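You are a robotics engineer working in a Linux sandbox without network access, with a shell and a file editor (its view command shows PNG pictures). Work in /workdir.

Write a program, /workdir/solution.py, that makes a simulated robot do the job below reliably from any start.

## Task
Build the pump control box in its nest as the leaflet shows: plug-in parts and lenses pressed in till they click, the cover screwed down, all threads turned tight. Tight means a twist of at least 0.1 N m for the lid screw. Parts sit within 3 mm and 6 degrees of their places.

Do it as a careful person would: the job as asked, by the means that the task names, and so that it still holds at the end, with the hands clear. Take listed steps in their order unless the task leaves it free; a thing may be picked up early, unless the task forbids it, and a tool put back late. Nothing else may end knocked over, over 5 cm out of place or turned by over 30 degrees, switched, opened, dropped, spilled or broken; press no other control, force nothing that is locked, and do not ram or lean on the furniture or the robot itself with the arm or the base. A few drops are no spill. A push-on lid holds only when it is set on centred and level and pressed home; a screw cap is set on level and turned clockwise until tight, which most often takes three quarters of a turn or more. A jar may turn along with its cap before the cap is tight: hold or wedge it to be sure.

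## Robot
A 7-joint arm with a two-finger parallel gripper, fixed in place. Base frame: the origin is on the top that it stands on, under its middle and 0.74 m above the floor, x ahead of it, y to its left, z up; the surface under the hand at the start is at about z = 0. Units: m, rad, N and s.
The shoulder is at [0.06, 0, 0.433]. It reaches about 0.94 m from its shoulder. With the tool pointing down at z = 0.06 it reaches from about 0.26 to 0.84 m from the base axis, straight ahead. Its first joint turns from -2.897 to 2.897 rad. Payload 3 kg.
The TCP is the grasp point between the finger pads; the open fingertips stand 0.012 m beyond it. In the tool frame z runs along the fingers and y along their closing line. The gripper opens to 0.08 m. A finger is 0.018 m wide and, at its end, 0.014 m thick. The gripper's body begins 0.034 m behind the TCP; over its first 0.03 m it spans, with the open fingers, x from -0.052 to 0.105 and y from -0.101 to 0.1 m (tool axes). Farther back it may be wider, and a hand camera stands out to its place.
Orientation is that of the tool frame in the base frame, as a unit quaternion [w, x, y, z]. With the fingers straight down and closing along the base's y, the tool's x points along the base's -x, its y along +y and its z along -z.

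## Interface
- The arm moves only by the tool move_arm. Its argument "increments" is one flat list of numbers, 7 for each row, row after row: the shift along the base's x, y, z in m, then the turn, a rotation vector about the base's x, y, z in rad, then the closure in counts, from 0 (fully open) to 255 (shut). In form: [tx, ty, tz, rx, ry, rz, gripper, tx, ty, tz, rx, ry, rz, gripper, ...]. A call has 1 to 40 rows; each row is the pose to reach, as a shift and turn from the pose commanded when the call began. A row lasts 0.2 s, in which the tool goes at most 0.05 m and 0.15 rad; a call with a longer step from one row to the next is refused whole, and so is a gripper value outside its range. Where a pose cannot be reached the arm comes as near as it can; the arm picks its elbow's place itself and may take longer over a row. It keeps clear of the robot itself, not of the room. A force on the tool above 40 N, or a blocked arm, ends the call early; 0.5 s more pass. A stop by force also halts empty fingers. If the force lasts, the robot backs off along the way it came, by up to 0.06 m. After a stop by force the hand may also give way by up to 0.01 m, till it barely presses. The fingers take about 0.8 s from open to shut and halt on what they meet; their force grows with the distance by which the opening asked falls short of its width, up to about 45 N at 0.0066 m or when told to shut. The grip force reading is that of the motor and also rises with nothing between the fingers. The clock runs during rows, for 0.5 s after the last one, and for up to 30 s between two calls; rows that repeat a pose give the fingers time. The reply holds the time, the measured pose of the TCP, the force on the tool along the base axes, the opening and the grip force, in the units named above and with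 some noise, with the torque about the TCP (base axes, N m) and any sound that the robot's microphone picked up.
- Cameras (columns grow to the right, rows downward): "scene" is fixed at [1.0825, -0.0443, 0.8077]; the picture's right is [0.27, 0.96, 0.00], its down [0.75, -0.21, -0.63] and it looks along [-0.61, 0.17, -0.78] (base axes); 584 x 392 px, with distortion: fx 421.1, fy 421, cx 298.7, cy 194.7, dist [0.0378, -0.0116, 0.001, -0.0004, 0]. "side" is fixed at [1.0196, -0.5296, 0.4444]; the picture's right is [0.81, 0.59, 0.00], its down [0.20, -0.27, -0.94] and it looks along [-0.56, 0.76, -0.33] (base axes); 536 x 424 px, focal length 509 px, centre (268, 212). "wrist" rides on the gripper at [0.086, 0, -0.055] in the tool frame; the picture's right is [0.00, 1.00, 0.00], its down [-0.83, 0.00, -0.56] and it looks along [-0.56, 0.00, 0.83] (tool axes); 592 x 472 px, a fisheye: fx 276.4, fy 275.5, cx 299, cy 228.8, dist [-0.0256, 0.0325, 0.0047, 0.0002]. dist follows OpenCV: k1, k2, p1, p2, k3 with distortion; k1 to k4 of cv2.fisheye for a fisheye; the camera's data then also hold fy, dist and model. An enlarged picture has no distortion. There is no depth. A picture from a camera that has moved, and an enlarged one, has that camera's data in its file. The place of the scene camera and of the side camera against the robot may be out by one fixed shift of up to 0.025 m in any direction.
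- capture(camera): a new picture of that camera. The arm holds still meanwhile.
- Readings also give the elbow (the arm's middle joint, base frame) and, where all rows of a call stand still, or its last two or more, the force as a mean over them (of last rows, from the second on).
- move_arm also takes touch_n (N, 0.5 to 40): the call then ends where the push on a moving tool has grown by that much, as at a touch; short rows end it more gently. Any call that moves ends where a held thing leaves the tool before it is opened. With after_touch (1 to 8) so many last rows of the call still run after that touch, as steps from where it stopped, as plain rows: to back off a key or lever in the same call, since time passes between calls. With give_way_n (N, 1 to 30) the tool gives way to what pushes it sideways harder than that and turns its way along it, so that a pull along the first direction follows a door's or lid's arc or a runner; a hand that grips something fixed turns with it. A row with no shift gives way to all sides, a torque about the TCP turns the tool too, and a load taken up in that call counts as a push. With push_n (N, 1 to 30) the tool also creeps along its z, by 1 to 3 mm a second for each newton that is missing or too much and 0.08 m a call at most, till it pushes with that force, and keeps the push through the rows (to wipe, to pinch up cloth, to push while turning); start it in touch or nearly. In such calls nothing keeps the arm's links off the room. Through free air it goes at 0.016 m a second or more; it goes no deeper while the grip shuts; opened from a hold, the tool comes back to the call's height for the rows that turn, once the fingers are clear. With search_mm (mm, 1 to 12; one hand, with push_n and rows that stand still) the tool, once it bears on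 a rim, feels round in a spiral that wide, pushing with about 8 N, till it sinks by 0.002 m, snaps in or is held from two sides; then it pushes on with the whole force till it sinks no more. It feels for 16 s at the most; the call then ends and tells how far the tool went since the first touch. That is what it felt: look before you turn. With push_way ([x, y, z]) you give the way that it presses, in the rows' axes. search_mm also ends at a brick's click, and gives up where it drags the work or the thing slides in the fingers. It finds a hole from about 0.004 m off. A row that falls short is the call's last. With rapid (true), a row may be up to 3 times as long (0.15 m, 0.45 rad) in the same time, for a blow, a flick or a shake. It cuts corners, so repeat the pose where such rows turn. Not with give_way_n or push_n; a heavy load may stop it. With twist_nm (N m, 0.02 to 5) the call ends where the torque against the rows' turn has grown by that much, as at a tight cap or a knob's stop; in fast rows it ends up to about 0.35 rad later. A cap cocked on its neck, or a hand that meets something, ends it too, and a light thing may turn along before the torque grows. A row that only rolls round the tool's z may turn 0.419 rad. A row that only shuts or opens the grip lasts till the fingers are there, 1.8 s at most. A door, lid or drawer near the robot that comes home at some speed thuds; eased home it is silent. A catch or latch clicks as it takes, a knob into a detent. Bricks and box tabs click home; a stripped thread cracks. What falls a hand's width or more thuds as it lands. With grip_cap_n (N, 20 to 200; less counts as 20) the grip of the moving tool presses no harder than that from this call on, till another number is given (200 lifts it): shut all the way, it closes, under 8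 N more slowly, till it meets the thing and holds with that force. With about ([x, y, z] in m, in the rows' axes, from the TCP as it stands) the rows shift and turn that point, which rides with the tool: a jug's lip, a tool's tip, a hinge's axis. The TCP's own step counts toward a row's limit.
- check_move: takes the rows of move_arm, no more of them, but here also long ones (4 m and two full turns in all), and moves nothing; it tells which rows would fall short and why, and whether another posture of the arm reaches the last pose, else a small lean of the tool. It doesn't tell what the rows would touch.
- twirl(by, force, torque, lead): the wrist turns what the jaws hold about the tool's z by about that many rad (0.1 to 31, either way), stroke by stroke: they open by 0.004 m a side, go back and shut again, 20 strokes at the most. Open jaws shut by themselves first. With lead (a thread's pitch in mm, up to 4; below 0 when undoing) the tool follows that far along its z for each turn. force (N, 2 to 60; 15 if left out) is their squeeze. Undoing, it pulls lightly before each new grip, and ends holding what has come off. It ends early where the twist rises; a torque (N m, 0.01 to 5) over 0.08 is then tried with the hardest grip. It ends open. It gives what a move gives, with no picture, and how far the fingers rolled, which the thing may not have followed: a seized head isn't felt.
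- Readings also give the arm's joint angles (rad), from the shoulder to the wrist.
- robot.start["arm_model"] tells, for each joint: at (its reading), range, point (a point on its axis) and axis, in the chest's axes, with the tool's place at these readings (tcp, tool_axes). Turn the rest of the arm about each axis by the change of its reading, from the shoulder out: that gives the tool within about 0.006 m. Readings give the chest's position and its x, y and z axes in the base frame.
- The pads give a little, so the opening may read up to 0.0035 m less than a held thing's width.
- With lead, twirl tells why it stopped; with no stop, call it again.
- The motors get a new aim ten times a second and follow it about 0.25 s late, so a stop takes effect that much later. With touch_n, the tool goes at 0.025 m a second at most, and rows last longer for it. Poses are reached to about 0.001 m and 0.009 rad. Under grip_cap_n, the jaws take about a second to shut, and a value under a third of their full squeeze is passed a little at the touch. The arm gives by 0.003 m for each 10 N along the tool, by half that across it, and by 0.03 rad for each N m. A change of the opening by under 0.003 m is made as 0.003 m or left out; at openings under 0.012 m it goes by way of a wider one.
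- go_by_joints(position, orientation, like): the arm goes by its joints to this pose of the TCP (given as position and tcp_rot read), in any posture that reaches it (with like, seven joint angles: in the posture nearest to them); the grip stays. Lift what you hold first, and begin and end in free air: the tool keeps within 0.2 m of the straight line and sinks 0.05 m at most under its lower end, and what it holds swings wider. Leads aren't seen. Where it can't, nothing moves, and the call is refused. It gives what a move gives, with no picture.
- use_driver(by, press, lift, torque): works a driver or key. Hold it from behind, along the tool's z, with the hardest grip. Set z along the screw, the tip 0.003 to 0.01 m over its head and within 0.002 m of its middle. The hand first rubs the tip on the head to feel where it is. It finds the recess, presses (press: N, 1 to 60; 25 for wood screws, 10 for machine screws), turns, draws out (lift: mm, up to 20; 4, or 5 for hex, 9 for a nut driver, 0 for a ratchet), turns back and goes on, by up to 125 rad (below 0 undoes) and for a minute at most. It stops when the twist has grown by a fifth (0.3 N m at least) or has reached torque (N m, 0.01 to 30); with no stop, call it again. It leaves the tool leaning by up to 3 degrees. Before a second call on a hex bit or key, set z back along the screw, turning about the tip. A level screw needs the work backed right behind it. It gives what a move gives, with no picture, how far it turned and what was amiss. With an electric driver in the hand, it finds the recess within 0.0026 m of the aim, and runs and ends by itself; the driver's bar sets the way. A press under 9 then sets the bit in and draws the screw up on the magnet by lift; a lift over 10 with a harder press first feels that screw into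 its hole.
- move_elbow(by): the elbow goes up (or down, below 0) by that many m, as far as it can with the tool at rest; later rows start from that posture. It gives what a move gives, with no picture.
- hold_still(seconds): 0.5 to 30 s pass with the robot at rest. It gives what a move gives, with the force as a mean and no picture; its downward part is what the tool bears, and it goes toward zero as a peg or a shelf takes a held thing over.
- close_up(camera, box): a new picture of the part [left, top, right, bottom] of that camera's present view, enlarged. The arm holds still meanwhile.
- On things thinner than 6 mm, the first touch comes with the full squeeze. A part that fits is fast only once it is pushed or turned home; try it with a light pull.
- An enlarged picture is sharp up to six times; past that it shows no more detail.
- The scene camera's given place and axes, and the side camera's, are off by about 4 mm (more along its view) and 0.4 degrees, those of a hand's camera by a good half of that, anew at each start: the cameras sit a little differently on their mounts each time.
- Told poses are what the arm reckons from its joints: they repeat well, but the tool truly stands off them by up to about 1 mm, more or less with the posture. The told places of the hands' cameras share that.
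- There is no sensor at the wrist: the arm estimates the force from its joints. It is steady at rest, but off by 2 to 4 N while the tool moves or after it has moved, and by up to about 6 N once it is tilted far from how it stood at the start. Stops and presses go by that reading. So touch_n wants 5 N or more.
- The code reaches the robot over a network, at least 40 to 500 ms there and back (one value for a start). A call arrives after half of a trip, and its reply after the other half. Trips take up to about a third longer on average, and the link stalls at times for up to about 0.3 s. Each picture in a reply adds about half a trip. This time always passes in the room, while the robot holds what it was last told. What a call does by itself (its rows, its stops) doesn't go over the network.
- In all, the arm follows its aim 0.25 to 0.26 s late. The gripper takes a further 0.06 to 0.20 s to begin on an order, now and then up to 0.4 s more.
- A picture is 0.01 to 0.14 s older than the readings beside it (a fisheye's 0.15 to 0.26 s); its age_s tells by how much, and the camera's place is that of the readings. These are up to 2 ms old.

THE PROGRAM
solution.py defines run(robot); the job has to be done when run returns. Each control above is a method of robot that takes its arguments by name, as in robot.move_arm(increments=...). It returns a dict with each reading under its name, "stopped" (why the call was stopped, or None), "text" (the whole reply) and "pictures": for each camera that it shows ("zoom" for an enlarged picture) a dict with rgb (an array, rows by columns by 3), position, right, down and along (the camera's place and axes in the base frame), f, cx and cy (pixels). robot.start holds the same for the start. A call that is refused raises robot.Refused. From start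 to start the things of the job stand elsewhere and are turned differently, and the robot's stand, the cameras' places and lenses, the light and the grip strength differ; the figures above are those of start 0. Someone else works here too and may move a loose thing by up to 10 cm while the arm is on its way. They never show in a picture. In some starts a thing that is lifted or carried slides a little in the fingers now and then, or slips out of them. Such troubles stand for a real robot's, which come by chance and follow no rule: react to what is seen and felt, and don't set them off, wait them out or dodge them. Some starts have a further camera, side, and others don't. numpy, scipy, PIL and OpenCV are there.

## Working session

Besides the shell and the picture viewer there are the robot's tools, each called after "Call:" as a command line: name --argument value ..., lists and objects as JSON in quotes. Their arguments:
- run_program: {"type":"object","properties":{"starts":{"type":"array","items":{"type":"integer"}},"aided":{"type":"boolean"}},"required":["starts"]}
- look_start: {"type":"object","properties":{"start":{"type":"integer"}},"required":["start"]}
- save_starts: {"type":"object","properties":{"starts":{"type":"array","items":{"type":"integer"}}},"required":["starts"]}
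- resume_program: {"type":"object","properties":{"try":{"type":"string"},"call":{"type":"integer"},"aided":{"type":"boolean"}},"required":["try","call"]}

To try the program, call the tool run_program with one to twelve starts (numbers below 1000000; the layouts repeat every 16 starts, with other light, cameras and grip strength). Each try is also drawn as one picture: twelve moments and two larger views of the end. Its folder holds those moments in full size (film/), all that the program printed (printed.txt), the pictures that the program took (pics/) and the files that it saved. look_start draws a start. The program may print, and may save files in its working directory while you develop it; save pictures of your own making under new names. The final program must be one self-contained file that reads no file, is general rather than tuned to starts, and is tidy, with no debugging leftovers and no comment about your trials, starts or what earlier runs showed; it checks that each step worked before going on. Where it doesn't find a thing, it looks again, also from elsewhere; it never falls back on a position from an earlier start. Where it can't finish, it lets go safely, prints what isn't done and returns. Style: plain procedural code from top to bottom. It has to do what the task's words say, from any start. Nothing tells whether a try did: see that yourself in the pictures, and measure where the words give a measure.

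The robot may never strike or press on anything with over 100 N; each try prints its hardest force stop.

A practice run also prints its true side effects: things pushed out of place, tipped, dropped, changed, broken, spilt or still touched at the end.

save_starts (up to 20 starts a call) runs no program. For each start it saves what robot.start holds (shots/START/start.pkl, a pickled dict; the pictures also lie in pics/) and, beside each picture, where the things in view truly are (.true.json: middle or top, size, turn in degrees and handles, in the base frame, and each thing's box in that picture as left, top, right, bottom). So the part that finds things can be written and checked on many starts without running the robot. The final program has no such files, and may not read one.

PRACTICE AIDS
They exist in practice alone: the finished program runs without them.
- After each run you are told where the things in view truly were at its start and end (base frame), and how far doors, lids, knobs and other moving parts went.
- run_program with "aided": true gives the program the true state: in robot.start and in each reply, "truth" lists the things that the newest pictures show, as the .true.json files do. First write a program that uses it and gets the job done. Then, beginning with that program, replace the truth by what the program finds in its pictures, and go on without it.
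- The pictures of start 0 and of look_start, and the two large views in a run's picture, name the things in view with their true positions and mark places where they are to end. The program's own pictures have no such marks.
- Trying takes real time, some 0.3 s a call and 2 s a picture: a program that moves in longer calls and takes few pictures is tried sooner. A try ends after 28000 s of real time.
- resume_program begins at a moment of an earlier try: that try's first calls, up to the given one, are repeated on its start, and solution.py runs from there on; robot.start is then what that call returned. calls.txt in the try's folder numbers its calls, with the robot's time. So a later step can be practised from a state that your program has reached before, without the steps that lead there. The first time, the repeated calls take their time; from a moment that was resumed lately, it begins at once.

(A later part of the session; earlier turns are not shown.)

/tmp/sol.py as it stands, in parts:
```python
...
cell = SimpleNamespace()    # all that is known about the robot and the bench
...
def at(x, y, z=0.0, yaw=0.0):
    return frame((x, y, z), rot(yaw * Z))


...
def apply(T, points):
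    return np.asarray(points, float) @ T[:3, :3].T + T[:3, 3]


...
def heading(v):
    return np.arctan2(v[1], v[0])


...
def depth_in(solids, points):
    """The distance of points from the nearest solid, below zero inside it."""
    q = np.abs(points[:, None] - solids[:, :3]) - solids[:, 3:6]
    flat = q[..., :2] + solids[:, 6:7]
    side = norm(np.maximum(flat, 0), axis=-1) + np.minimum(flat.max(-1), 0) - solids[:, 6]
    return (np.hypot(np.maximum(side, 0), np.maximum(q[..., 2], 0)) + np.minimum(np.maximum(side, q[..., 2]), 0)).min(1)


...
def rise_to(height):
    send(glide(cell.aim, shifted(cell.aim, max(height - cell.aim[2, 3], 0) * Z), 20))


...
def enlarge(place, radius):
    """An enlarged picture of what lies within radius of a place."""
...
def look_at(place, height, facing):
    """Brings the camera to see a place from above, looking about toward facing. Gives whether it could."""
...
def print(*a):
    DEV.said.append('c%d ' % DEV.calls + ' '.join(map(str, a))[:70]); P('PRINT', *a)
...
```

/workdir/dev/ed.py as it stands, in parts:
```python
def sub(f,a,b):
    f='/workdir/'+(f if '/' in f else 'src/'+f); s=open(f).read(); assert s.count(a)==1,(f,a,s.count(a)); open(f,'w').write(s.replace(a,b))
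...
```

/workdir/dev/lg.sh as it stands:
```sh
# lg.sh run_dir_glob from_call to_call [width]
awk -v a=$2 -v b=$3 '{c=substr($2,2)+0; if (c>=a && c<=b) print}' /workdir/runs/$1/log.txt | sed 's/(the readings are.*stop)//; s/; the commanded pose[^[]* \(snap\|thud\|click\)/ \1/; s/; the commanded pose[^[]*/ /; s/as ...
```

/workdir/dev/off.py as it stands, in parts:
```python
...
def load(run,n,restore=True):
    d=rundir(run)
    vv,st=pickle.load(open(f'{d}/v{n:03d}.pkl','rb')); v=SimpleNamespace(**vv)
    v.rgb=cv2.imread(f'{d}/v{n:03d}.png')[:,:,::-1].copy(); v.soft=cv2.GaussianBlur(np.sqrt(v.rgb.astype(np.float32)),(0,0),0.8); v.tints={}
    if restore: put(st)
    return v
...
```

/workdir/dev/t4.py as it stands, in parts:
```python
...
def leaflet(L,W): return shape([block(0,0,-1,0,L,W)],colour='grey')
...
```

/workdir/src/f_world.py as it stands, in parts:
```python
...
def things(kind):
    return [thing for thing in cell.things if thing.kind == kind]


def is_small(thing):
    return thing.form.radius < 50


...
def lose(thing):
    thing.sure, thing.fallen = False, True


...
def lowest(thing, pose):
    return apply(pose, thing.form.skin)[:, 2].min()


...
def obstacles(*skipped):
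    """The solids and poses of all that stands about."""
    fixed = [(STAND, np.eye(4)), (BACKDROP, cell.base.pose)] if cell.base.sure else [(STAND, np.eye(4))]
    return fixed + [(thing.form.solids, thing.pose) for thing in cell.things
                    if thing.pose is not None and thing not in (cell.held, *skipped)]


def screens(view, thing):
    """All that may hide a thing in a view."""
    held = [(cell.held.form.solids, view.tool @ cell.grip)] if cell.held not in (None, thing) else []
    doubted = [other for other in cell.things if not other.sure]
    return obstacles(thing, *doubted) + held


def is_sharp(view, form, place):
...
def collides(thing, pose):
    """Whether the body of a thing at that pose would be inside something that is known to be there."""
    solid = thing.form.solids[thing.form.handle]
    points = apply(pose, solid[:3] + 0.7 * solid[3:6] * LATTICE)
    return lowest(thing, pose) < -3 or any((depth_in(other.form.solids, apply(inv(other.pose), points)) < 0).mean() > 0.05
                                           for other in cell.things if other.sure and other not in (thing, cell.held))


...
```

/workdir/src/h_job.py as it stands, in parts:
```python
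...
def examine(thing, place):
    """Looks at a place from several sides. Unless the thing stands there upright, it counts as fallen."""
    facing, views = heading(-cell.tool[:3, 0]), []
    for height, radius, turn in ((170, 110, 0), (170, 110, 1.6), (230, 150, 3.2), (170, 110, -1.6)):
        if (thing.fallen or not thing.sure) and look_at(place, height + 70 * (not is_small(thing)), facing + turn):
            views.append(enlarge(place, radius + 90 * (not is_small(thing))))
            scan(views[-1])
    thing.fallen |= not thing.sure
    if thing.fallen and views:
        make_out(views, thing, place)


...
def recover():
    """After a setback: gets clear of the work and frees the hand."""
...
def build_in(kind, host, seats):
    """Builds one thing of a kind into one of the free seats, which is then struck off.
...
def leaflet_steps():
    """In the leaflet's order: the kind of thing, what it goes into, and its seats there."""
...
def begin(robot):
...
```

View /workdir/pics/m.png

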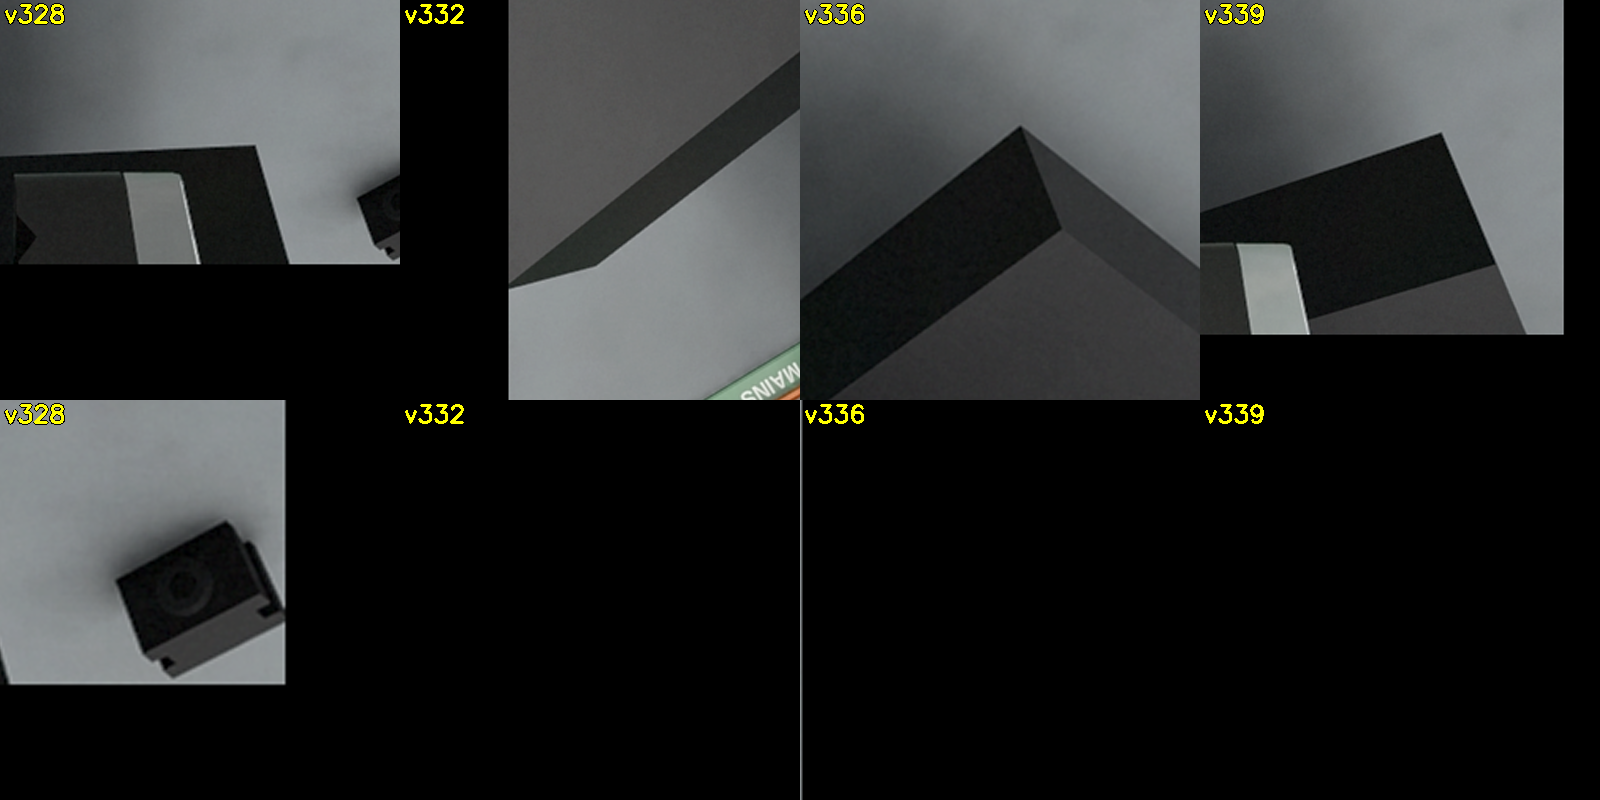

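```bash
cd /workdir && python - <<'E'
exec(open('/workdir/dev/ed.py').read())
sub('f_world.py','''    return lowest(thing, pose) < -3 or any((depth_in(other.form.solids, apply(inv(other.pose), points)) < 0).mean() > 0.05
                                           for other in cell.things if other.sure and other not in (thing, cell.held))
''','''    doubted = [other for other in cell.things if not other.sure]
    return lowest(thing, pose) < -3 or any((depth_in(solids, apply(inv(T), points)) < 0).mean() > 0.05
                                           for solids, T in obstacles(thing, *doubted))
''')
sub('h_job.py','''        if (thing.fallen or not thing.sure) and look_at(place, height + 70 * (not is_small(thing)), facing + turn):
''','''        heights = (height + 70 * (not is_small(thing)), 310)
        if (thing.fallen or not thing.sure) and any(look_at(place, height, facing + turn) for height in heights):
''')
E
grep -n "def examine" -A14 src/h_job.py
cat > /tmp/x109.py <<'E'
def run(robot):
    begin(robot)
    t = [t for t in things("grommet") if not t.done][0]
    t.pose = at(234, 126, 0); lose(t); cell.opening = 0
    recover()
    kind, host, seats = leaflet_steps()[0]
    build_in(kind, host, seats)
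    rise_to(200)
E
python dev/res.py 46_109 308 /tmp/x109.py
```

```text
80:def examine(thing, place):
81-    """Looks at a place from several sides. Unless the thing stands there upright, it counts as fallen."""
82-    facing, views = heading(-cell.tool[:3, 0]), []
83-    for height, radius, turn in ((170, 110, 0), (170, 110, 1.6), (230, 150, 3.2), (170, 110, -1.6)):
84-        heights = (height + 70 * (not is_small(thing)), 310)
85-        if (thing.fallen or not thing.sure) and any(look_at(place, height, facing + turn) for height in heights):
86-            views.append(enlarge(place, radius + 90 * (not is_small(thing))))
87-            scan(views[-1])
88-    thing.fallen |= not thing.sure
89-    if thing.fallen and views:
90-        make_out(views, thing, place)
91-
92-
93-def find(thing):
94-    """Looks for a thing round where it was last, and then farther and farther over the bench."""
2006 solution.py
046_start109
```

Call:
resume_program --try "046_start109" --call 308

```text
start 109: the program ran to its end; ended at 884 s after 64 calls; force stops 1, the hardest at 40 N; side effects: none; picture: runs/049_start109/film.png
truly, at the start (base frame, m): cable grommet middle [0.291, 0.109, 0.009], turned 29.0 degrees; cable grommet middle [0.336, 0.127, 0.009], turned -12.0 degrees; cable grommet middle [0.204, 0.1, 0.009], turned 41.0 degrees; control board middle [0.203, 0.305, 0.014], turned -2.0 degrees; control box cover middle [-0.039, 0.303, 0.029], turned 26.0 degrees; mains plug middle [0.537, 0.075, 0.013], turned -1.0 degrees; motor plug middle [0.596, 0.091, 0.013], turned -14.0 degrees; sensor plug middle [0.671, 0.263, 0.013], turned 32.0 degrees; fuse carrier middle [0.701, 0.052, 0.012], turned 26.0 degrees; fuse carrier middle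 [0.878, 0.187, 0.012], turned 8.0 degrees; motor relay middle [0.606, 0.355, 0.018], turned 13.0 degrees; program module middle [0.73, 0.352, 0.016], turned 17.0 degrees; plug-in capacitor middle [0.776, 0.148, 0.022], turned 0.0 degrees; green lamp lens middle [0.625, 0.3, 0.014], turned 0.0 degrees; red lamp lens middle [0.67, 0.3, 0.014], turned 0.0 degrees; lid screw middle [0.715, 0.3, 0.016], turned 0.0 degrees
truly, at the end (base frame, m): cable grommet middle [0.451, 0.191, 0.023], turned 0.0 degrees; cable grommet middle [0.405, 0.191, 0.023], turned 0.0 degrees; cable grommet middle [0.497, 0.191, 0.023], turned 0.0 degrees; control board middle [0.203, 0.305, 0.014], turned -2.0 degrees; control box cover middle [-0.039, 0.303, 0.029], turned 26.0 degrees; mains plug middle [0.537, 0.075, 0.013], turned -1.0 degrees; motor plug middle [0.596, 0.091, 0.013], turned -14.0 degrees; sensor plug middle [0.671, 0.263, 0.013], turned 32.0 degrees; fuse carrier middle [0.701, 0.052, 0.012], turned 26.0 degrees; fuse carrier middle [0.878, 0.187, 0.012], turned 8.0 degrees; motor relay middle [0.606, 0.355, 0.018], turned 13.0 degrees; program module middle [0.73, 0.352, 0.016], turned 17.0 degrees; plug-in capacitor middle [0.776, 0.148, 0.022], turned 0.0 degrees; green lamp lens middle [0.625, 0.3, 0.014], turned 0.0 degrees; red lamp lens middle [0.67, 0.3, 0.014], turned 0.0 degrees; lid screw middle [0.715, 0.3, 0.016], turned 0.0 degrees
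```

```bash
cd /workdir && sh dev/lg.sh 049_start109 0 999 | grep -v "likely_near\|flat_on"; cat runs/049_start109/printed.txt
```

```text
c309 >> row 5: the held thing left the tool [234.6 126.8 50.8] gap 0.0 [ 0.8 -0.4 -1.5]
c311 ==== grommet real 342
c314 scan v313 grommet[218 112 0 41] (4.7s)
c323 make_out grommet [313, 316, 319, 322] at [234. 126. 0.] [218.2 111.9 9. ] P0 tilt 0 0.69/1.00 true [] (8s)
c323 grip grommet at [218.2 111.9 0. 41.5] yaw -139 pitch -28 side -0 w 11 d 8 open 23 final False short 0 P0>0 
c326 grip grommet at [218.2 111.9 0. 41.5] yaw -139 pitch -28 side -0 w 11 d 8 open 23 final False short 0 P0>0 
c330 take gap 10.7 
c338 scan v337 grommet[401 116 0 18] (1.7s)
c350 make_out grommet [337, 342, 346, 349] at [401. 116. 0.] [401.5 116. 9. ] P0 tilt 0 0.68/1.00 true [] (25s)
c350 grip grommet at [401.5 116. 0. 18.5] yaw -162 pitch 0 side -0 w 11 d 12 open 23 P0>0 
c353 grip grommet at [401.5 116. 0. 18.5] yaw -162 pitch 0 side -0 w 11 d 12 open 23 P0>0 
c357 take gap 10.4 
c360 check_grip v359 kept 0.71 slid 0.71 [-0.4 0.4 0. ] [-0. 0. -0.]
c360 fit line_up base v359 0.76/0.41 [ 0. -0.4 0. 0. 0. -0. ]
c364 press 6 [497.4 191.4 32.3] F [-1.2 -0.7 4.6] 
c366 bear 14 2 [497.4 191.3 32.2] F [-4. 0. 14.5]
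c368 feel_in True proud -0.2 
c372 see_in_seat v371 0.83 [ 0.1 0.1 -0.1 0.1 -0. 0.1] 
```

```bash
cd /workdir && python - <<'E'
exec(open('/workdir/dev/ed.py').read())
sub('h_job.py','''    facing, views = heading(-cell.tool[:3, 0]), []
    for height, radius, turn in ((170, 110, 0), (170, 110, 1.6), (230, 150, 3.2), (170, 110, -1.6)):
        heights = (height + 70 * (not is_small(thing)), 310)
        if (thing.fallen or not thing.sure) and any(look_at(place, height, facing + turn) for height in heights):
            views.append(enlarge(place, radius + 90 * (not is_small(thing))))
''','''    facing, big, views = heading(-cell.tool[:3, 0]), not is_small(thing), []
    for low, radius, turn in ((170, 110, 0), (170, 110, 1.6), (230, 150, 3.2), (170, 110, -1.6)):
        if (thing.fallen or not thing.sure) and any(look_at(place, height, facing + turn) for height in (low + 70 * big, 310)):
            views.append(enlarge(place, radius + 90 * big))
''')
E
sh dev/mk.sh; rm -rf /tmp/src_050; cp -r src /tmp/src_050; cat dev/sum.sh
```

```text
1980 solution.py
# sum.sh rundir : one line per step
sh /workdir/dev/lg.sh $1 0 5000 ${2:-90} | grep "====\|row\|PRINT\|thud\|MOVED\|LOST\|END\|crack\|final False" | awk '/====/{printf "%s%s%s ", (p?"\n":""), substr($3,1,4), $1; p=0; next} {printf "\n   %s", $0; p=1}'; echo
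```

Call:
run_program --starts '[112,113,114,115,116,117,118,119,120,121,122,123]'

```text
start 112: the program ran to its end; ended at 1420 s after 727 calls; force stops 0; side effects: none; picture: runs/050_start112/film.png
truly, at the start (base frame, m): cable grommet middle [0.391, 0.08, 0.009], turned -12.0 degrees; cable grommet middle [0.252, 0.163, 0.009], turned 11.0 degrees; cable grommet middle [0.177, 0.058, 0.009], turned 27.0 degrees; control board middle [0.207, 0.342, 0.014], turned -4.0 degrees; control box cover middle [-0.039, 0.327, 0.029], turned 10.0 degrees; mains plug middle [0.649, 0.135, 0.013], turned 36.0 degrees; motor plug middle [0.575, 0.079, 0.013], turned 10.0 degrees; sensor plug middle [0.754, 0.242, 0.013], turned 25.0 degrees; fuse carrier middle [0.792, 0.14, 0.012], turned 3.0 degrees; fuse carrier middle [0.86, 0.191, 0.012], turned -24.0 degrees; motor relay middle [0.637, 0.234, 0.018], turned 24.0 degrees; program module middle [0.576, 0.142, 0.016], turned -30.0 degrees; plug-in capacitor middle [0.727, 0.13, 0.022], turned -1.0 degrees; green lamp lens middle [0.625, 0.3, 0.014], turned 0.0 degrees; red lamp lens middle [0.67, 0.3, 0.014], turned 0.0 degrees; lid screw middle [0.76, 0.3, 0.016], turned 0.0 degrees
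truly, at the end (base frame, m): cable grommet middle [0.404, 0.191, 0.023], turned 0.0 degrees; cable grommet middle [0.45, 0.19, 0.023], turned 0.0 degrees; cable grommet middle [0.496, 0.191, 0.023], turned 0.0 degrees; control board middle [0.45, 0.273, 0.034], turned 0.0 degrees; control box cover middle [0.45, 0.265, 0.061], turned 0.0 degrees; mains plug middle [0.404, 0.233, 0.035], turned 0.0 degrees; motor plug middle [0.45, 0.233, 0.035], turned 0.0 degrees; sensor plug middle [0.496, 0.232, 0.035], turned 0.0 degrees; fuse carrier middle [0.496, 0.268, 0.035], turned 0.0 degrees; fuse carrier middle [0.404, 0.269, 0.034], turned -1.0 degrees; motor relay middle [0.496, 0.306, 0.04], turned -1.0 degrees; program module middle [0.45, 0.309, 0.038], turned 0.0 degrees; plug-in capacitor middle [0.404, 0.305, 0.044], turned 25.0 degrees; green lamp lens middle [0.424, 0.217, 0.078], turned 0.0 degrees; red lamp lens middle [0.476, 0.217, 0.078], turned 0.0 degrees; lid screw middle [0.364, 0.265, 0.066], turned 6.0 degrees
real 1677 c113 grommet: stopped in row 9: the held thing left the tool; the commanded | c727 The box is built.

start 113: the program ran to its end; ended at 1760 s after 902 calls; force stops 0; side effects: none; picture: runs/050_start113/film.png
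truly, at the start (base frame, m): cable grommet middle [0.322, -0.048, 0.009], turned -58.0 degrees; cable grommet middle [0.276, -0.046, 0.009], turned -36.0 degrees; cable grommet middle [0.291, 0.029, 0.009], turned -1.0 degrees; control board middle [0.383, 0.078, 0.014], turned -39.0 degrees; control box cover middle [0.245, 0.285, 0.029], turned -37.0 degrees; mains plug middle [0.609, -0.278, 0.013], turned -3.0 degrees; motor plug middle [0.448, -0.346, 0.013], turned -39.0 degrees; sensor plug middle [0.597, -0.476, 0.013], turned -50.0 degrees; fuse carrier middle [0.561, -0.493, 0.012], turned -86.0 degrees; fuse carrier middle [0.709, -0.451, 0.012], turned -59.0 degrees; motor relay middle [0.438, -0.283, 0.018], turned -38.0 degrees; program module middle [0.5, -0.336, 0.016], turned -25.0 degrees; plug-in capacitor middle [0.732, -0.244, 0.022], turned -75.0 degrees; green lamp lens middle [0.654, -0.23, 0.014], turned -45.0 degrees; red lamp lens middle [0.686, -0.261, 0.014], turned -45.0 degrees; lid screw middle [0.718, -0.293, 0.016], turned -45.0 degrees
truly, at the end (base frame, m): cable grommet middle [0.42, -0.15, 0.023], turned -45.0 degrees; cable grommet middle [0.453, -0.183, 0.023], turned -45.0 degrees; cable grommet middle [0.486, -0.215, 0.023], turned 135.0 degrees; control board middle [0.512, -0.124, 0.034], turned -45.0 degrees; control box cover middle [0.506, -0.13, 0.061], turned -45.0 degrees; mains plug middle [0.451, -0.12, 0.035], turned -45.0 degrees; motor plug middle [0.483, -0.152, 0.035], turned -45.0 degrees; sensor plug middle [0.516, -0.185, 0.035], turned -45.0 degrees; fuse carrier middle [0.541, -0.159, 0.035], turned -45.0 degrees; fuse carrier middle [0.476, -0.095, 0.034], turned 135.0 degrees; motor relay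 middle [0.568, -0.133, 0.04], turned -45.0 degrees; program module middle [0.537, -0.098, 0.038], turned -45.0 degrees; plug-in capacitor middle [0.502, -0.069, 0.044], turned -66.0 degrees; green lamp lens middle [0.453, -0.145, 0.078], turned -46.0 degrees; red lamp lens middle [0.49, -0.182, 0.078], turned -45.0 degrees; lid screw middle [0.445, -0.069, 0.066], turned -45.0 degrees
real 2109 c334 sensor plug: stopped in row 5: the held thing left the tool; the comma | c902 The box is built.

start 114: the program ran to its end; ended at 1190 s after 691 calls; force stops 0; side effects: none; picture: runs/050_start114/film.png
truly, at the start (base frame, m): cable grommet middle [0.401, 0.135, 0.009], turned -35.0 degrees; cable grommet middle [0.255, 0.172, 0.009], turned 11.0 degrees; cable grommet middle [0.191, 0.127, 0.009], turned -12.0 degrees; control board middle [0.232, 0.275, 0.014], turned 0.0 degrees; control box cover middle [0.008, 0.404, 0.029], turned 12.0 degrees; mains plug middle [0.611, 0.164, 0.013], turned -24.0 degrees; motor plug middle [0.668, 0.192, 0.013], turned 26.0 degrees; sensor plug middle [0.628, 0.05, 0.013], turned -16.0 degrees; fuse carrier middle [0.684, 0.123, 0.012], turned 16.0 degrees; fuse carrier middle [0.844, 0.099, 0.012], turned 18.0 degrees; motor relay middle [0.607, 0.252, 0.018], turned -11.0 degrees; program module middle [0.614, 0.124, 0.016], turned 9.0 degrees; plug-in capacitor middle [0.76, 0.23, 0.022], turned -16.0 degrees; green lamp lens middle [0.625, 0.3, 0.014], turned 0.0 degrees; red lamp lens middle [0.67, 0.3, 0.014], turned 0.0 degrees; lid screw middle [0.715, 0.3, 0.016], turned 0.0 degrees
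truly, at the end (base frame, m): cable grommet middle [0.404, 0.191, 0.023], turned 0.0 degrees; cable grommet middle [0.449, 0.191, 0.023], turned 0.0 degrees; cable grommet middle [0.496, 0.191, 0.023], turned 0.0 degrees; control board middle [0.45, 0.273, 0.034], turned 0.0 degrees; control box cover middle [0.45, 0.265, 0.061], turned 0.0 degrees; mains plug middle [0.404, 0.233, 0.035], turned 0.0 degrees; motor plug middle [0.45, 0.233, 0.035], turned 0.0 degrees; sensor plug middle [0.496, 0.233, 0.035], turned 0.0 degrees; fuse carrier middle [0.496, 0.269, 0.034], turned 0.0 degrees; fuse carrier middle [0.404, 0.269, 0.034], turned 180.0 degrees; motor relay middle [0.496, 0.307, 0.04], turned 0.0 degrees; program module middle [0.45, 0.309, 0.038], turned 0.0 degrees; plug-in capacitor middle [0.404, 0.305, 0.044], turned 12.0 degrees; green lamp lens middle [0.424, 0.217, 0.078], turned 5.0 degrees; red lamp lens middle [0.476, 0.217, 0.078], turned -4.0 degrees; lid screw middle [0.364, 0.266, 0.066], turned 0.0 degrees
real 1388 c691 The box is built.

start 115: the program ran to its end; ended at 1331 s after 765 calls; force stops 0; side effects: none; picture: runs/050_start115/film.png
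truly, at the start (base frame, m): cable grommet middle [0.331, 0.12, 0.009], turned -1.0 degrees; cable grommet middle [0.262, 0.087, 0.009], turned -30.0 degrees; cable grommet middle [0.222, 0.139, 0.009], turned -12.0 degrees; control board middle [0.212, 0.284, 0.014], turned -11.0 degrees; control box cover middle [-0.023, 0.39, 0.029], turned 24.0 degrees; mains plug middle [0.648, 0.156, 0.013], turned -4.0 degrees; motor plug middle [0.624, 0.107, 0.013], turned -19.0 degrees; sensor plug middle [0.751, 0.213, 0.013], turned 6.0 degrees; fuse carrier middle [0.724, 0.13, 0.012], turned -35.0 degrees; fuse carrier middle [0.851, 0.092, 0.012], turned 39.0 degrees; motor relay middle [0.628, 0.258, 0.018], turned -24.0 degrees; program module middle [0.699, 0.247, 0.016], turned 33.0 degrees; plug-in capacitor middle [0.782, 0.128, 0.022], turned -25.0 degrees; green lamp lens middle [0.625, 0.3, 0.014], turned 0.0 degrees; red lamp lens middle [0.67, 0.3, 0.014], turned 0.0 degrees; lid screw middle [0.715, 0.3, 0.016], turned 0.0 degrees
truly, at the end (base frame, m): cable grommet middle [0.404, 0.191, 0.023], turned 0.0 degrees; cable grommet middle [0.45, 0.191, 0.023], turned 0.0 degrees; cable grommet middle [0.496, 0.191, 0.023], turned 180.0 degrees; control board middle [0.45, 0.273, 0.034], turned 0.0 degrees; control box cover middle [0.45, 0.265, 0.061], turned 0.0 degrees; mains plug middle [0.404, 0.233, 0.035], turned 0.0 degrees; motor plug middle [0.45, 0.233, 0.035], turned 0.0 degrees; sensor plug middle [0.496, 0.233, 0.035], turned 0.0 degrees; fuse carrier middle [0.496, 0.269, 0.035], turned 0.0 degrees; fuse carrier middle [0.404, 0.269, 0.034], turned 0.0 degrees; motor relay middle [0.496, 0.307, 0.041], turned 0.0 degrees; program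 module middle [0.45, 0.309, 0.038], turned 0.0 degrees; plug-in capacitor middle [0.404, 0.305, 0.044], turned 12.0 degrees; green lamp lens middle [0.424, 0.217, 0.078], turned 0.0 degrees; red lamp lens middle [0.476, 0.217, 0.078], turned 1.0 degrees; lid screw middle [0.364, 0.265, 0.066], turned 1.0 degrees
real 1605 c132 board: stopped in row 4: the held thing left the tool; the commanded p | c180 board: it is not in its seat | c765 The box is built.

start 116: the program ran to its end; ended at 1476 s after 691 calls; force stops 0; side effects: none; picture: runs/050_start116/film.png
truly, at the start (base frame, m): cable grommet middle [0.383, 0.137, 0.009], turned -7.0 degrees; cable grommet middle [0.233, 0.204, 0.009], turned 1.0 degrees; cable grommet middle [0.171, 0.149, 0.009], turned -26.0 degrees; control board middle [0.213, 0.302, 0.014], turned 0.0 degrees; control box cover middle [-0.033, 0.328, 0.029], turned -39.0 degrees; mains plug middle [0.607, 0.259, 0.013], turned 16.0 degrees; motor plug middle [0.573, 0.069, 0.013], turned -8.0 degrees; sensor plug middle [0.752, 0.187, 0.013], turned -44.0 degrees; fuse carrier middle [0.681, 0.197, 0.012], turned -10.0 degrees; fuse carrier middle [0.825, 0.125, 0.012], turned -4.0 degrees; motor relay middle [0.657, 0.346, 0.018], turned -21.0 degrees; program module middle [0.727, 0.328, 0.016], turned -6.0 degrees; plug-in capacitor middle [0.657, 0.119, 0.022], turned -16.0 degrees; green lamp lens middle [0.625, 0.3, 0.014], turned 0.0 degrees; red lamp lens middle [0.67, 0.3, 0.014], turned 0.0 degrees; lid screw middle [0.715, 0.3, 0.016], turned 0.0 degrees
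truly, at the end (base frame, m): cable grommet middle [0.404, 0.19, 0.023], turned 0.0 degrees; cable grommet middle [0.45, 0.19, 0.023], turned 0.0 degrees; cable grommet middle [0.496, 0.19, 0.023], turned 0.0 degrees; control board middle [0.45, 0.272, 0.034], turned 0.0 degrees; control box cover middle [0.45, 0.264, 0.061], turned 0.0 degrees; mains plug middle [0.404, 0.232, 0.035], turned 0.0 degrees; motor plug middle [0.45, 0.232, 0.035], turned 0.0 degrees; sensor plug middle [0.496, 0.232, 0.035], turned 0.0 degrees; fuse carrier middle [0.496, 0.268, 0.034], turned 0.0 degrees; fuse carrier middle [0.405, 0.268, 0.035], turned 180.0 degrees; motor relay middle [0.497, 0.306, 0.04], turned 0.0 degrees; program module middle [0.451, 0.308, 0.038], turned 0.0 degrees; plug-in capacitor middle [0.404, 0.304, 0.044], turned 17.0 degrees; green lamp lens middle [0.424, 0.216, 0.078], turned 0.0 degrees; red lamp lens middle [0.476, 0.216, 0.078], turned 2.0 degrees; lid screw middle [0.364, 0.265, 0.066], turned 3.0 degrees
real 1632 c691 The box is built.

start 117: the program ran to its end; ended at 1124 s after 682 calls; force stops 0; side effects: none; picture: runs/050_start117/film.png
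truly, at the start (base frame, m): cable grommet middle [0.355, 0.112, 0.009], turned -39.0 degrees; cable grommet middle [0.215, 0.258, 0.009], turned 2.0 degrees; cable grommet middle [0.238, 0.21, 0.009], turned 13.0 degrees; control board middle [0.227, 0.343, 0.014], turned 2.0 degrees; control box cover middle [-0.011, 0.399, 0.029], turned -5.0 degrees; mains plug middle [0.666, 0.2, 0.013], turned 28.0 degrees; motor plug middle [0.547, 0.114, 0.013], turned -41.0 degrees; sensor plug middle [0.675, 0.252, 0.013], turned 30.0 degrees; fuse carrier middle [0.788, 0.209, 0.012], turned -33.0 degrees; fuse carrier middle [0.87, 0.163, 0.012], turned 25.0 degrees; motor relay middle [0.61, 0.253, 0.018], turned -20.0 degrees; program module middle [0.725, 0.238, 0.016], turned -18.0 degrees; plug-in capacitor middle [0.628, 0.139, 0.022], turned 24.0 degrees; green lamp lens middle [0.625, 0.3, 0.014], turned 0.0 degrees; red lamp lens middle [0.67, 0.3, 0.014], turned 0.0 degrees; lid screw middle [0.715, 0.3, 0.016], turned 0.0 degrees
truly, at the end (base frame, m): cable grommet middle [0.404, 0.191, 0.023], turned 0.0 degrees; cable grommet middle [0.496, 0.191, 0.023], turned 0.0 degrees; cable grommet middle [0.45, 0.191, 0.023], turned 0.0 degrees; control board middle [0.45, 0.274, 0.034], turned 0.0 degrees; control box cover middle [0.45, 0.266, 0.061], turned 0.0 degrees; mains plug middle [0.405, 0.234, 0.035], turned 0.0 degrees; motor plug middle [0.45, 0.234, 0.035], turned 0.0 degrees; sensor plug middle [0.496, 0.234, 0.035], turned 0.0 degrees; fuse carrier middle [0.497, 0.27, 0.034], turned 0.0 degrees; fuse carrier middle [0.405, 0.27, 0.034], turned 180.0 degrees; motor relay middle [0.497, 0.308, 0.04], turned 0.0 degrees; program module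 middle [0.451, 0.31, 0.038], turned 0.0 degrees; plug-in capacitor middle [0.404, 0.306, 0.044], turned 50.0 degrees; green lamp lens middle [0.424, 0.218, 0.078], turned 1.0 degrees; red lamp lens middle [0.476, 0.218, 0.078], turned 1.0 degrees; lid screw middle [0.364, 0.265, 0.066], turned 6.0 degrees
real 1295 c682 The box is built.

start 118: the program ran to its end; ended at 1299 s after 704 calls; force stops 0; side effects: none; picture: runs/050_start118/film.png
truly, at the start (base frame, m): cable grommet middle [0.336, 0.089, 0.009], turned 22.0 degrees; cable grommet middle [0.247, 0.167, 0.009], turned -6.0 degrees; cable grommet middle [0.17, 0.181, 0.009], turned 17.0 degrees; control board middle [0.209, 0.278, 0.014], turned 8.0 degrees; control box cover middle [-0.031, 0.375, 0.029], turned 18.0 degrees; mains plug middle [0.529, 0.07, 0.013], turned 38.0 degrees; motor plug middle [0.674, 0.083, 0.013], turned 29.0 degrees; sensor plug middle [0.75, 0.098, 0.013], turned 24.0 degrees; fuse carrier middle [0.832, 0.102, 0.012], turned -35.0 degrees; fuse carrier middle [0.827, 0.149, 0.012], turned -15.0 degrees; motor relay middle [0.622, 0.225, 0.018], turned 3.0 degrees; program module middle [0.699, 0.359, 0.016], turned 34.0 degrees; plug-in capacitor middle [0.629, 0.127, 0.022], turned 0.0 degrees; green lamp lens middle [0.625, 0.3, 0.014], turned -3.0 degrees; red lamp lens middle [0.67, 0.3, 0.014], turned 0.0 degrees; lid screw middle [0.715, 0.3, 0.016], turned 0.0 degrees
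truly, at the end (base frame, m): cable grommet middle [0.404, 0.19, 0.023], turned 0.0 degrees; cable grommet middle [0.45, 0.19, 0.023], turned 0.0 degrees; cable grommet middle [0.496, 0.19, 0.023], turned 0.0 degrees; control board middle [0.45, 0.272, 0.034], turned 0.0 degrees; control box cover middle [0.45, 0.264, 0.061], turned 0.0 degrees; mains plug middle [0.404, 0.232, 0.035], turned 0.0 degrees; motor plug middle [0.45, 0.232, 0.035], turned 0.0 degrees; sensor plug middle [0.496, 0.232, 0.035], turned 0.0 degrees; fuse carrier middle [0.404, 0.268, 0.035], turned 1.0 degrees; fuse carrier middle [0.496, 0.268, 0.034], turned 0.0 degrees; motor relay middle [0.496, 0.306, 0.04], turned 0.0 degrees; program module middle [0.45, 0.308, 0.038], turned 180.0 degrees; plug-in capacitor middle [0.404, 0.304, 0.044], turned 26.0 degrees; green lamp lens middle [0.424, 0.216, 0.078], turned -1.0 degrees; red lamp lens middle [0.476, 0.216, 0.078], turned 0.0 degrees; lid screw middle [0.364, 0.265, 0.066], turned 8.0 degrees
real 1575 c704 The box is built.

start 119: the program ran to its end; ended at 1256 s after 736 calls; force stops 0; side effects: none; picture: runs/050_start119/film.png
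truly, at the start (base frame, m): cable grommet middle [0.335, 0.146, 0.009], turned -10.0 degrees; cable grommet middle [0.318, 0.102, 0.009], turned 12.0 degrees; cable grommet middle [0.228, 0.086, 0.009], turned 21.0 degrees; control board middle [0.214, 0.299, 0.014], turned 2.0 degrees; control box cover middle [-0.01, 0.375, 0.029], turned -21.0 degrees; mains plug middle [0.604, 0.132, 0.013], turned 14.0 degrees; motor plug middle [0.673, 0.167, 0.013], turned -10.0 degrees; sensor plug middle [0.751, 0.143, 0.013], turned -2.0 degrees; fuse carrier middle [0.824, 0.158, 0.012], turned -21.0 degrees; fuse carrier middle [0.74, 0.173, 0.012], turned 11.0 degrees; motor relay middle [0.544, 0.112, 0.018], turned 24.0 degrees; program module middle [0.684, 0.24, 0.016], turned -19.0 degrees; plug-in capacitor middle [0.781, 0.247, 0.022], turned -32.0 degrees; green lamp lens middle [0.625, 0.3, 0.014], turned 0.0 degrees; red lamp lens middle [0.67, 0.3, 0.014], turned 0.0 degrees; lid screw middle [0.715, 0.3, 0.016], turned 0.0 degrees
truly, at the end (base frame, m): cable grommet middle [0.403, 0.191, 0.023], turned 0.0 degrees; cable grommet middle [0.449, 0.191, 0.023], turned 0.0 degrees; cable grommet middle [0.496, 0.191, 0.023], turned 180.0 degrees; control board middle [0.45, 0.274, 0.034], turned 0.0 degrees; control box cover middle [0.45, 0.265, 0.061], turned 0.0 degrees; mains plug middle [0.404, 0.234, 0.035], turned 0.0 degrees; motor plug middle [0.449, 0.234, 0.035], turned -1.0 degrees; sensor plug middle [0.495, 0.233, 0.035], turned 0.0 degrees; fuse carrier middle [0.495, 0.269, 0.035], turned 0.0 degrees; fuse carrier middle [0.403, 0.27, 0.034], turned 180.0 degrees; motor relay middle [0.496, 0.307, 0.04], turned -1.0 degrees; program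 module middle [0.45, 0.31, 0.038], turned -1.0 degrees; plug-in capacitor middle [0.404, 0.306, 0.044], turned -9.0 degrees; green lamp lens middle [0.424, 0.217, 0.078], turned 0.0 degrees; red lamp lens middle [0.476, 0.217, 0.078], turned 1.0 degrees; lid screw middle [0.364, 0.266, 0.066], turned 1.0 degrees
real 1499 c736 The box is built.

start 120: the program ran to its end; ended at 1592 s after 748 calls; force stops 0; side effects: none; picture: runs/050_start120/film.png
truly, at the start (base frame, m): cable grommet middle [0.293, -0.174, 0.009], turned -65.0 degrees; cable grommet middle [0.248, -0.069, 0.009], turned -49.0 degrees; cable grommet middle [0.255, 0.043, 0.009], turned -3.0 degrees; control board middle [0.364, 0.073, 0.014], turned -52.0 degrees; control box cover middle [0.261, 0.265, 0.029], turned -41.0 degrees; mains plug middle [0.507, -0.338, 0.013], turned -34.0 degrees; motor plug middle [0.551, -0.365, 0.013], turned -30.0 degrees; sensor plug middle [0.734, -0.363, 0.013], turned -23.0 degrees; fuse carrier middle [0.629, -0.459, 0.012], turned -88.0 degrees; fuse carrier middle [0.719, -0.414, 0.012], turned -9.0 degrees; motor relay middle [0.478, -0.292, 0.018], turned -43.0 degrees; program module middle [0.647, -0.302, 0.016], turned -25.0 degrees; plug-in capacitor middle [0.711, -0.204, 0.022], turned -32.0 degrees; green lamp lens middle [0.654, -0.23, 0.014], turned -45.0 degrees; red lamp lens middle [0.686, -0.261, 0.014], turned -45.0 degrees; lid screw middle [0.718, -0.293, 0.016], turned -45.0 degrees
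truly, at the end (base frame, m): cable grommet middle [0.42, -0.15, 0.023], turned -45.0 degrees; cable grommet middle [0.452, -0.183, 0.023], turned -45.0 degrees; cable grommet middle [0.485, -0.216, 0.023], turned 135.0 degrees; control board middle [0.511, -0.125, 0.034], turned -45.0 degrees; control box cover middle [0.505, -0.13, 0.061], turned -45.0 degrees; mains plug middle [0.45, -0.12, 0.035], turned -46.0 degrees; motor plug middle [0.482, -0.153, 0.035], turned -45.0 degrees; sensor plug middle [0.514, -0.185, 0.036], turned -44.0 degrees; fuse carrier middle [0.54, -0.16, 0.034], turned -45.0 degrees; fuse carrier middle [0.476, -0.095, 0.034], turned -46.0 degrees; motor relay middle [0.567, -0.133, 0.04], turned -45.0 degrees; program module middle [0.536, -0.099, 0.038], turned -46.0 degrees; plug-in capacitor middle [0.501, -0.069, 0.044], turned -17.0 degrees; green lamp lens middle [0.453, -0.146, 0.078], turned -45.0 degrees; red lamp lens middle [0.49, -0.183, 0.078], turned -45.0 degrees; lid screw middle [0.444, -0.07, 0.066], turned -34.0 degrees
real 1795 c748 The box is built.

start 121: the program ran to its end; ended at 1694 s after 867 calls; force stops 0; side effects: none; picture: runs/050_start121/film.png
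truly, at the start (base frame, m): cable grommet middle [0.268, 0.185, 0.009], turned -31.0 degrees; cable grommet middle [0.327, 0.115, 0.009], turned -20.0 degrees; cable grommet middle [0.213, 0.103, 0.009], turned -8.0 degrees; control board middle [0.201, 0.287, 0.014], turned -12.0 degrees; control box cover middle [-0.012, 0.269, 0.029], turned 7.0 degrees; mains plug middle [0.647, 0.182, 0.013], turned -17.0 degrees; motor plug middle [0.586, 0.055, 0.013], turned -30.0 degrees; sensor plug middle [0.74, 0.264, 0.013], turned -3.0 degrees; fuse carrier middle [0.721, 0.134, 0.012], turned -24.0 degrees; fuse carrier middle [0.845, 0.185, 0.012], turned 18.0 degrees; motor relay middle [0.622, 0.231, 0.018], turned 7.0 degrees; program module middle [0.742, 0.232, 0.016], turned 1.0 degrees; plug-in capacitor middle [0.789, 0.357, 0.022], turned 6.0 degrees; green lamp lens middle [0.625, 0.3, 0.014], turned 0.0 degrees; red lamp lens middle [0.67, 0.3, 0.014], turned 0.0 degrees; lid screw middle [0.715, 0.3, 0.016], turned 0.0 degrees
truly, at the end (base frame, m): cable grommet middle [0.45, 0.191, 0.023], turned 0.0 degrees; cable grommet middle [0.403, 0.191, 0.023], turned 0.0 degrees; cable grommet middle [0.496, 0.191, 0.023], turned 180.0 degrees; control board middle [0.45, 0.274, 0.034], turned 0.0 degrees; control box cover middle [0.45, 0.265, 0.061], turned 0.0 degrees; mains plug middle [0.404, 0.234, 0.035], turned 0.0 degrees; motor plug middle [0.45, 0.234, 0.035], turned 0.0 degrees; sensor plug middle [0.496, 0.234, 0.035], turned 0.0 degrees; fuse carrier middle [0.495, 0.27, 0.034], turned -1.0 degrees; fuse carrier middle [0.404, 0.27, 0.034], turned 180.0 degrees; motor relay middle [0.496, 0.308, 0.04], turned 0.0 degrees; program module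 middle [0.45, 0.31, 0.039], turned 0.0 degrees; plug-in capacitor middle [0.404, 0.306, 0.044], turned 69.0 degrees; green lamp lens middle [0.424, 0.217, 0.078], turned 1.0 degrees; red lamp lens middle [0.476, 0.217, 0.078], turned 1.0 degrees; lid screw middle [0.364, 0.265, 0.066], turned -15.0 degrees
real 1870 c230 capacitor: stopped in row 6: the held thing left the tool; the command | c867 The box is built.

start 122: the program ran to its end; ended at 1495 s after 784 calls; force stops 0; side effects: none; picture: runs/050_start122/film.png
truly, at the start (base frame, m): cable grommet middle [0.337, 0.103, 0.009], turned 12.0 degrees; cable grommet middle [0.208, 0.143, 0.009], turned -31.0 degrees; cable grommet middle [0.194, 0.09, 0.009], turned 24.0 degrees; control board middle [0.212, 0.276, 0.014], turned 8.0 degrees; control box cover middle [-0.038, 0.345, 0.029], turned 11.0 degrees; mains plug middle [0.517, 0.142, 0.013], turned 12.0 degrees; motor plug middle [0.584, 0.067, 0.013], turned 26.0 degrees; sensor plug middle [0.636, 0.12, 0.013], turned 31.0 degrees; fuse carrier middle [0.739, 0.101, 0.012], turned -38.0 degrees; fuse carrier middle [0.87, 0.184, 0.012], turned -24.0 degrees; motor relay middle [0.61, 0.234, 0.018], turned -26.0 degrees; program module middle [0.684, 0.149, 0.016], turned 19.0 degrees; plug-in capacitor middle [0.793, 0.352, 0.022], turned -8.0 degrees; green lamp lens middle [0.625, 0.3, 0.014], turned 0.0 degrees; red lamp lens middle [0.67, 0.3, 0.014], turned 0.0 degrees; lid screw middle [0.715, 0.3, 0.016], turned 0.0 degrees
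truly, at the end (base frame, m): cable grommet middle [0.403, 0.191, 0.023], turned 0.0 degrees; cable grommet middle [0.449, 0.191, 0.023], turned 0.0 degrees; cable grommet middle [0.495, 0.191, 0.023], turned 0.0 degrees; control board middle [0.449, 0.274, 0.034], turned 0.0 degrees; control box cover middle [0.45, 0.266, 0.061], turned 0.0 degrees; mains plug middle [0.403, 0.234, 0.035], turned 0.0 degrees; motor plug middle [0.449, 0.234, 0.035], turned 0.0 degrees; sensor plug middle [0.495, 0.234, 0.035], turned 0.0 degrees; fuse carrier middle [0.495, 0.27, 0.034], turned 0.0 degrees; fuse carrier middle [0.403, 0.27, 0.035], turned 0.0 degrees; motor relay middle [0.495, 0.308, 0.041], turned 0.0 degrees; program module middle [0.449, 0.31, 0.038], turned 0.0 degrees; plug-in capacitor middle [0.403, 0.306, 0.044], turned 21.0 degrees; green lamp lens middle [0.424, 0.218, 0.078], turned 0.0 degrees; red lamp lens middle [0.476, 0.218, 0.078], turned 1.0 degrees; lid screw middle [0.364, 0.265, 0.066], turned 1.0 degrees
real 1623 c784 The box is built.

start 123: the program ran to its end; ended at 1333 s after 742 calls; force stops 0; side effects: none; picture: runs/050_start123/film.png
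truly, at the start (base frame, m): cable grommet middle [0.281, 0.125, 0.009], turned -25.0 degrees; cable grommet middle [0.237, 0.062, 0.009], turned -19.0 degrees; cable grommet middle [0.18, 0.093, 0.009], turned -25.0 degrees; control board middle [0.222, 0.303, 0.014], turned -1.0 degrees; control box cover middle [-0.008, 0.364, 0.029], turned 18.0 degrees; mains plug middle [0.606, 0.155, 0.013], turned -20.0 degrees; motor plug middle [0.636, 0.258, 0.013], turned 20.0 degrees; sensor plug middle [0.712, 0.139, 0.013], turned -22.0 degrees; fuse carrier middle [0.72, 0.232, 0.012], turned 20.0 degrees; fuse carrier middle [0.804, 0.193, 0.012], turned -23.0 degrees; motor relay middle [0.569, 0.114, 0.018], turned -22.0 degrees; program module middle [0.671, 0.178, 0.016], turned -15.0 degrees; plug-in capacitor middle [0.729, 0.346, 0.022], turned 35.0 degrees; green lamp lens middle [0.625, 0.3, 0.014], turned 0.0 degrees; red lamp lens middle [0.67, 0.3, 0.014], turned 0.0 degrees; lid screw middle [0.715, 0.3, 0.016], turned 0.0 degrees
truly, at the end (base frame, m): cable grommet middle [0.405, 0.19, 0.023], turned 0.0 degrees; cable grommet middle [0.451, 0.19, 0.023], turned 0.0 degrees; cable grommet middle [0.497, 0.19, 0.023], turned 0.0 degrees; control board middle [0.451, 0.272, 0.034], turned 0.0 degrees; control box cover middle [0.45, 0.264, 0.061], turned 0.0 degrees; mains plug middle [0.405, 0.232, 0.035], turned 0.0 degrees; motor plug middle [0.45, 0.232, 0.035], turned 0.0 degrees; sensor plug middle [0.496, 0.232, 0.035], turned 0.0 degrees; fuse carrier middle [0.496, 0.268, 0.034], turned 0.0 degrees; fuse carrier middle [0.405, 0.268, 0.034], turned 180.0 degrees; motor relay middle [0.497, 0.306, 0.04], turned 0.0 degrees; program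 module middle [0.45, 0.308, 0.038], turned 0.0 degrees; plug-in capacitor middle [0.404, 0.304, 0.044], turned 53.0 degrees; green lamp lens middle [0.424, 0.216, 0.078], turned 0.0 degrees; red lamp lens middle [0.476, 0.216, 0.078], turned 3.0 degrees; lid screw middle [0.364, 0.265, 0.066], turned 1.0 degrees
real 1617 c109 grommet: stopped in row 6: the held thing left the tool; the commanded | c742 The box is built.
```

```bash
cd /workdir; for r in runs/050_*; do echo "$r snaps $(grep -c ' snap' $r/log.txt) pops $(grep -c ' pop' $r/log.txt) tight $(grep -c 'torque asked\|N m' $r/log.txt) stagings $(grep 'final False' $r/log.txt | wc -l) tips $(grep press_with_fingertips $r/log.txt | awk '{print $4}' | tr '\n' ' ')"; done; ls shots | head -3; python - <<'E'
import json,glob
f=sorted(glob.glob('/workdir/shots/*/pics/*scene.true.json')+glob.glob('/workdir/shots/*/*scene.true.json'))[0]
d=json.load(open(f)); print(f, type(d))
for x in (d if isinstance(d,list) else d.get('things',d))[:30]: print(json.dumps(x)[:330])
E
ls pics | head -50
```

```text
runs/050_start112 snaps 10 pops 0 tight 2 stagings 6 tips 0.1 0.5 -0.0 -0.0 
runs/050_start113 snaps 10 pops 0 tight 2 stagings 9 tips 0.2 0.2 0.2 0.3 0.4 0.1 0.3 
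runs/050_start114 snaps 10 pops 0 tight 2 stagings 2 tips -0.4 -0.1 0.3 0.3 
runs/050_start115 snaps 10 pops 0 tight 2 stagings 0 tips 1.2 0.5 1.4 0.1 0.1 -0.0 
runs/050_start116 snaps 10 pops 0 tight 2 stagings 2 tips -0.0 0.2 -0.1 0.2 
runs/050_start117 snaps 10 pops 0 tight 2 stagings 2 tips 0.4 0.6 0.0 -0.1 
runs/050_start118 snaps 10 pops 0 tight 2 stagings 4 tips 0.7 0.7 0.2 0.2 
runs/050_start119 snaps 10 pops 0 tight 2 stagings 4 tips 0.5 0.7 0.1 0.2 0.3 
runs/050_start120 snaps 10 pops 0 tight 2 stagings 2 tips -0.6 -0.1 -0.1 -0.2 
runs/050_start121 snaps 10 pops 0 tight 2 stagings 10 tips -0.0 0.4 0.5 0.1 0.1 
runs/050_start122 snaps 10 pops 0 tight 2 stagings 8 tips -0.0 0.3 0.0 0.2 
runs/050_start123 snaps 10 pops 0 tight 2 stagings 6 tips 0.1 0.3 0.1 0.1 
0
1
10
/workdir/shots/0/pics/000_scene.true.json <class 'dict'>
{"name": "cable grommet", "centre": [0.391, 0.08, 0.009], "size": [0.026, 0.011, 0.018], "yaw": -12.0, "tilt": 0, "foot_top_z": [0.0, 0.018], "box": [269, 170, 275, 182]}
{"name": "cable grommet", "centre": [0.252, 0.163, 0.009], "size": [0.026, 0.011, 0.018], "yaw": 11.0, "tilt": 0, "foot_top_z": [0.0, 0.018], "box": [287, 127, 295, 140]}
{"name": "cable grommet", "centre": [0.177, 0.058, 0.009], "size": [0.026, 0.011, 0.018], "yaw": 27.0, "tilt": 0, "foot_top_z": [0.0, 0.018], "box": [243, 117, 252, 128]}
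{"name": "control board", "centre": [0.207, 0.342, 0.014], "size": [0.15, 0.114, 0.028], "yaw": -4.0, "tilt": 0, "foot_top_z": [0.0, 0.028], "box": [327, 110, 373, 135]}
{"name": "control box cover", "centre": [-0.039, 0.327, 0.029], "size": [0.2, 0.152, 0.058], "yaw": 10.0, "tilt": 0, "foot_top_z": [0.0, 0.058], "box": [284, 35, 335, 90]}
{"name": "mains plug", "centre": [0.649, 0.135, 0.013], "size": [0.026, 0.012, 0.025], "yaw": 36.0, "tilt": 0, "foot_top_z": [0.0, 0.025], "box": [318, 247, 331, 262]}
{"name": "motor plug", "centre": [0.575, 0.079, 0.013], "size": [0.033, 0.012, 0.025], "yaw": 10.0, "tilt": 0, "foot_top_z": [0.0, 0.025], "box": [285, 224, 296, 242]}
{"name": "sensor plug", "centre": [0.754, 0.242, 0.013], "size": [0.019, 0.012, 0.025], "yaw": 25.0, "tilt": 0, "foot_top_z": [0.0, 0.025], "box": [384, 279, 396, 293]}
{"name": "fuse carrier", "centre": [0.792, 0.14, 0.012], "size": [0.028, 0.01, 0.024], "yaw": 3.0, "tilt": 0, "foot_top_z": [0.0, 0.024], "box": [344, 307, 355, 325]}
{"name": "fuse carrier", "centre": [0.86, 0.191, 0.012], "size": [0.028, 0.01, 0.024], "yaw": -24.0, "tilt": 0, "foot_top_z": [0.0, 0.024], "box": [384, 333, 390, 352]}
{"name": "motor relay", "centre": [0.637, 0.234, 0.018], "size": [0.029, 0.017, 0.036], "yaw": 24.0, "tilt": 0, "foot_top_z": [0.0, 0.036], "box": [358, 230, 373, 249]}
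{"name": "program module", "centre": [0.576, 0.142, 0.016], "size": [0.035, 0.008, 0.032], "yaw": -30.0, "tilt": 0, "foot_top_z": [0.0, 0.032], "box": [314, 217, 321, 236]}
{"name": "plug-in capacitor", "centre": [0.727, 0.13, 0.022], "size": [0.028, 0.028, 0.043], "yaw": -1.0, "tilt": 0, "foot_top_z": [0.0, 0.043], "box": [326, 275, 341, 296]}
{"name": "green lamp lens", "centre": [0.625, 0.3, 0.014], "size": [0.017, 0.017, 0.02], "yaw": 0.0, "tilt": 0, "foot_top_z": [0.004, 0.024], "box": [386, 226, 395, 234]}
{"name": "red lamp lens", "centre": [0.67, 0.3, 0.014], "size": [0.017, 0.017, 0.02], "yaw": 0.0, "tilt": 0, "foot_top_z": [0.004, 0.024], "box": [395, 242, 403, 251]}
{"name": "lid screw", "centre": [0.715, 0.3, 0.016], "size": [0.011, 0.011, 0.024], "yaw": 0.0, "tilt": 0, "foot_top_z": [0.004, 0.028], "box": [406, 258, 411, 265]}
all_scene.png
all_side.png
all_wrist.png
leaflet.png
m.png
```

```bash
cd /workdir && python - <<'E'
import json,glob
d=json.load(open('/workdir/shots/0/pics/000_scene.true.json')); print([k for k in d]); print({k:v for k,v in d.items() if k!='things'})
import cv2; print(cv2.imread('/workdir/pics/leaflet.png').shape)
E
```

```text
['time_s', 'things']
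{'time_s': 0.0}
(1709, 2400, 3)
```

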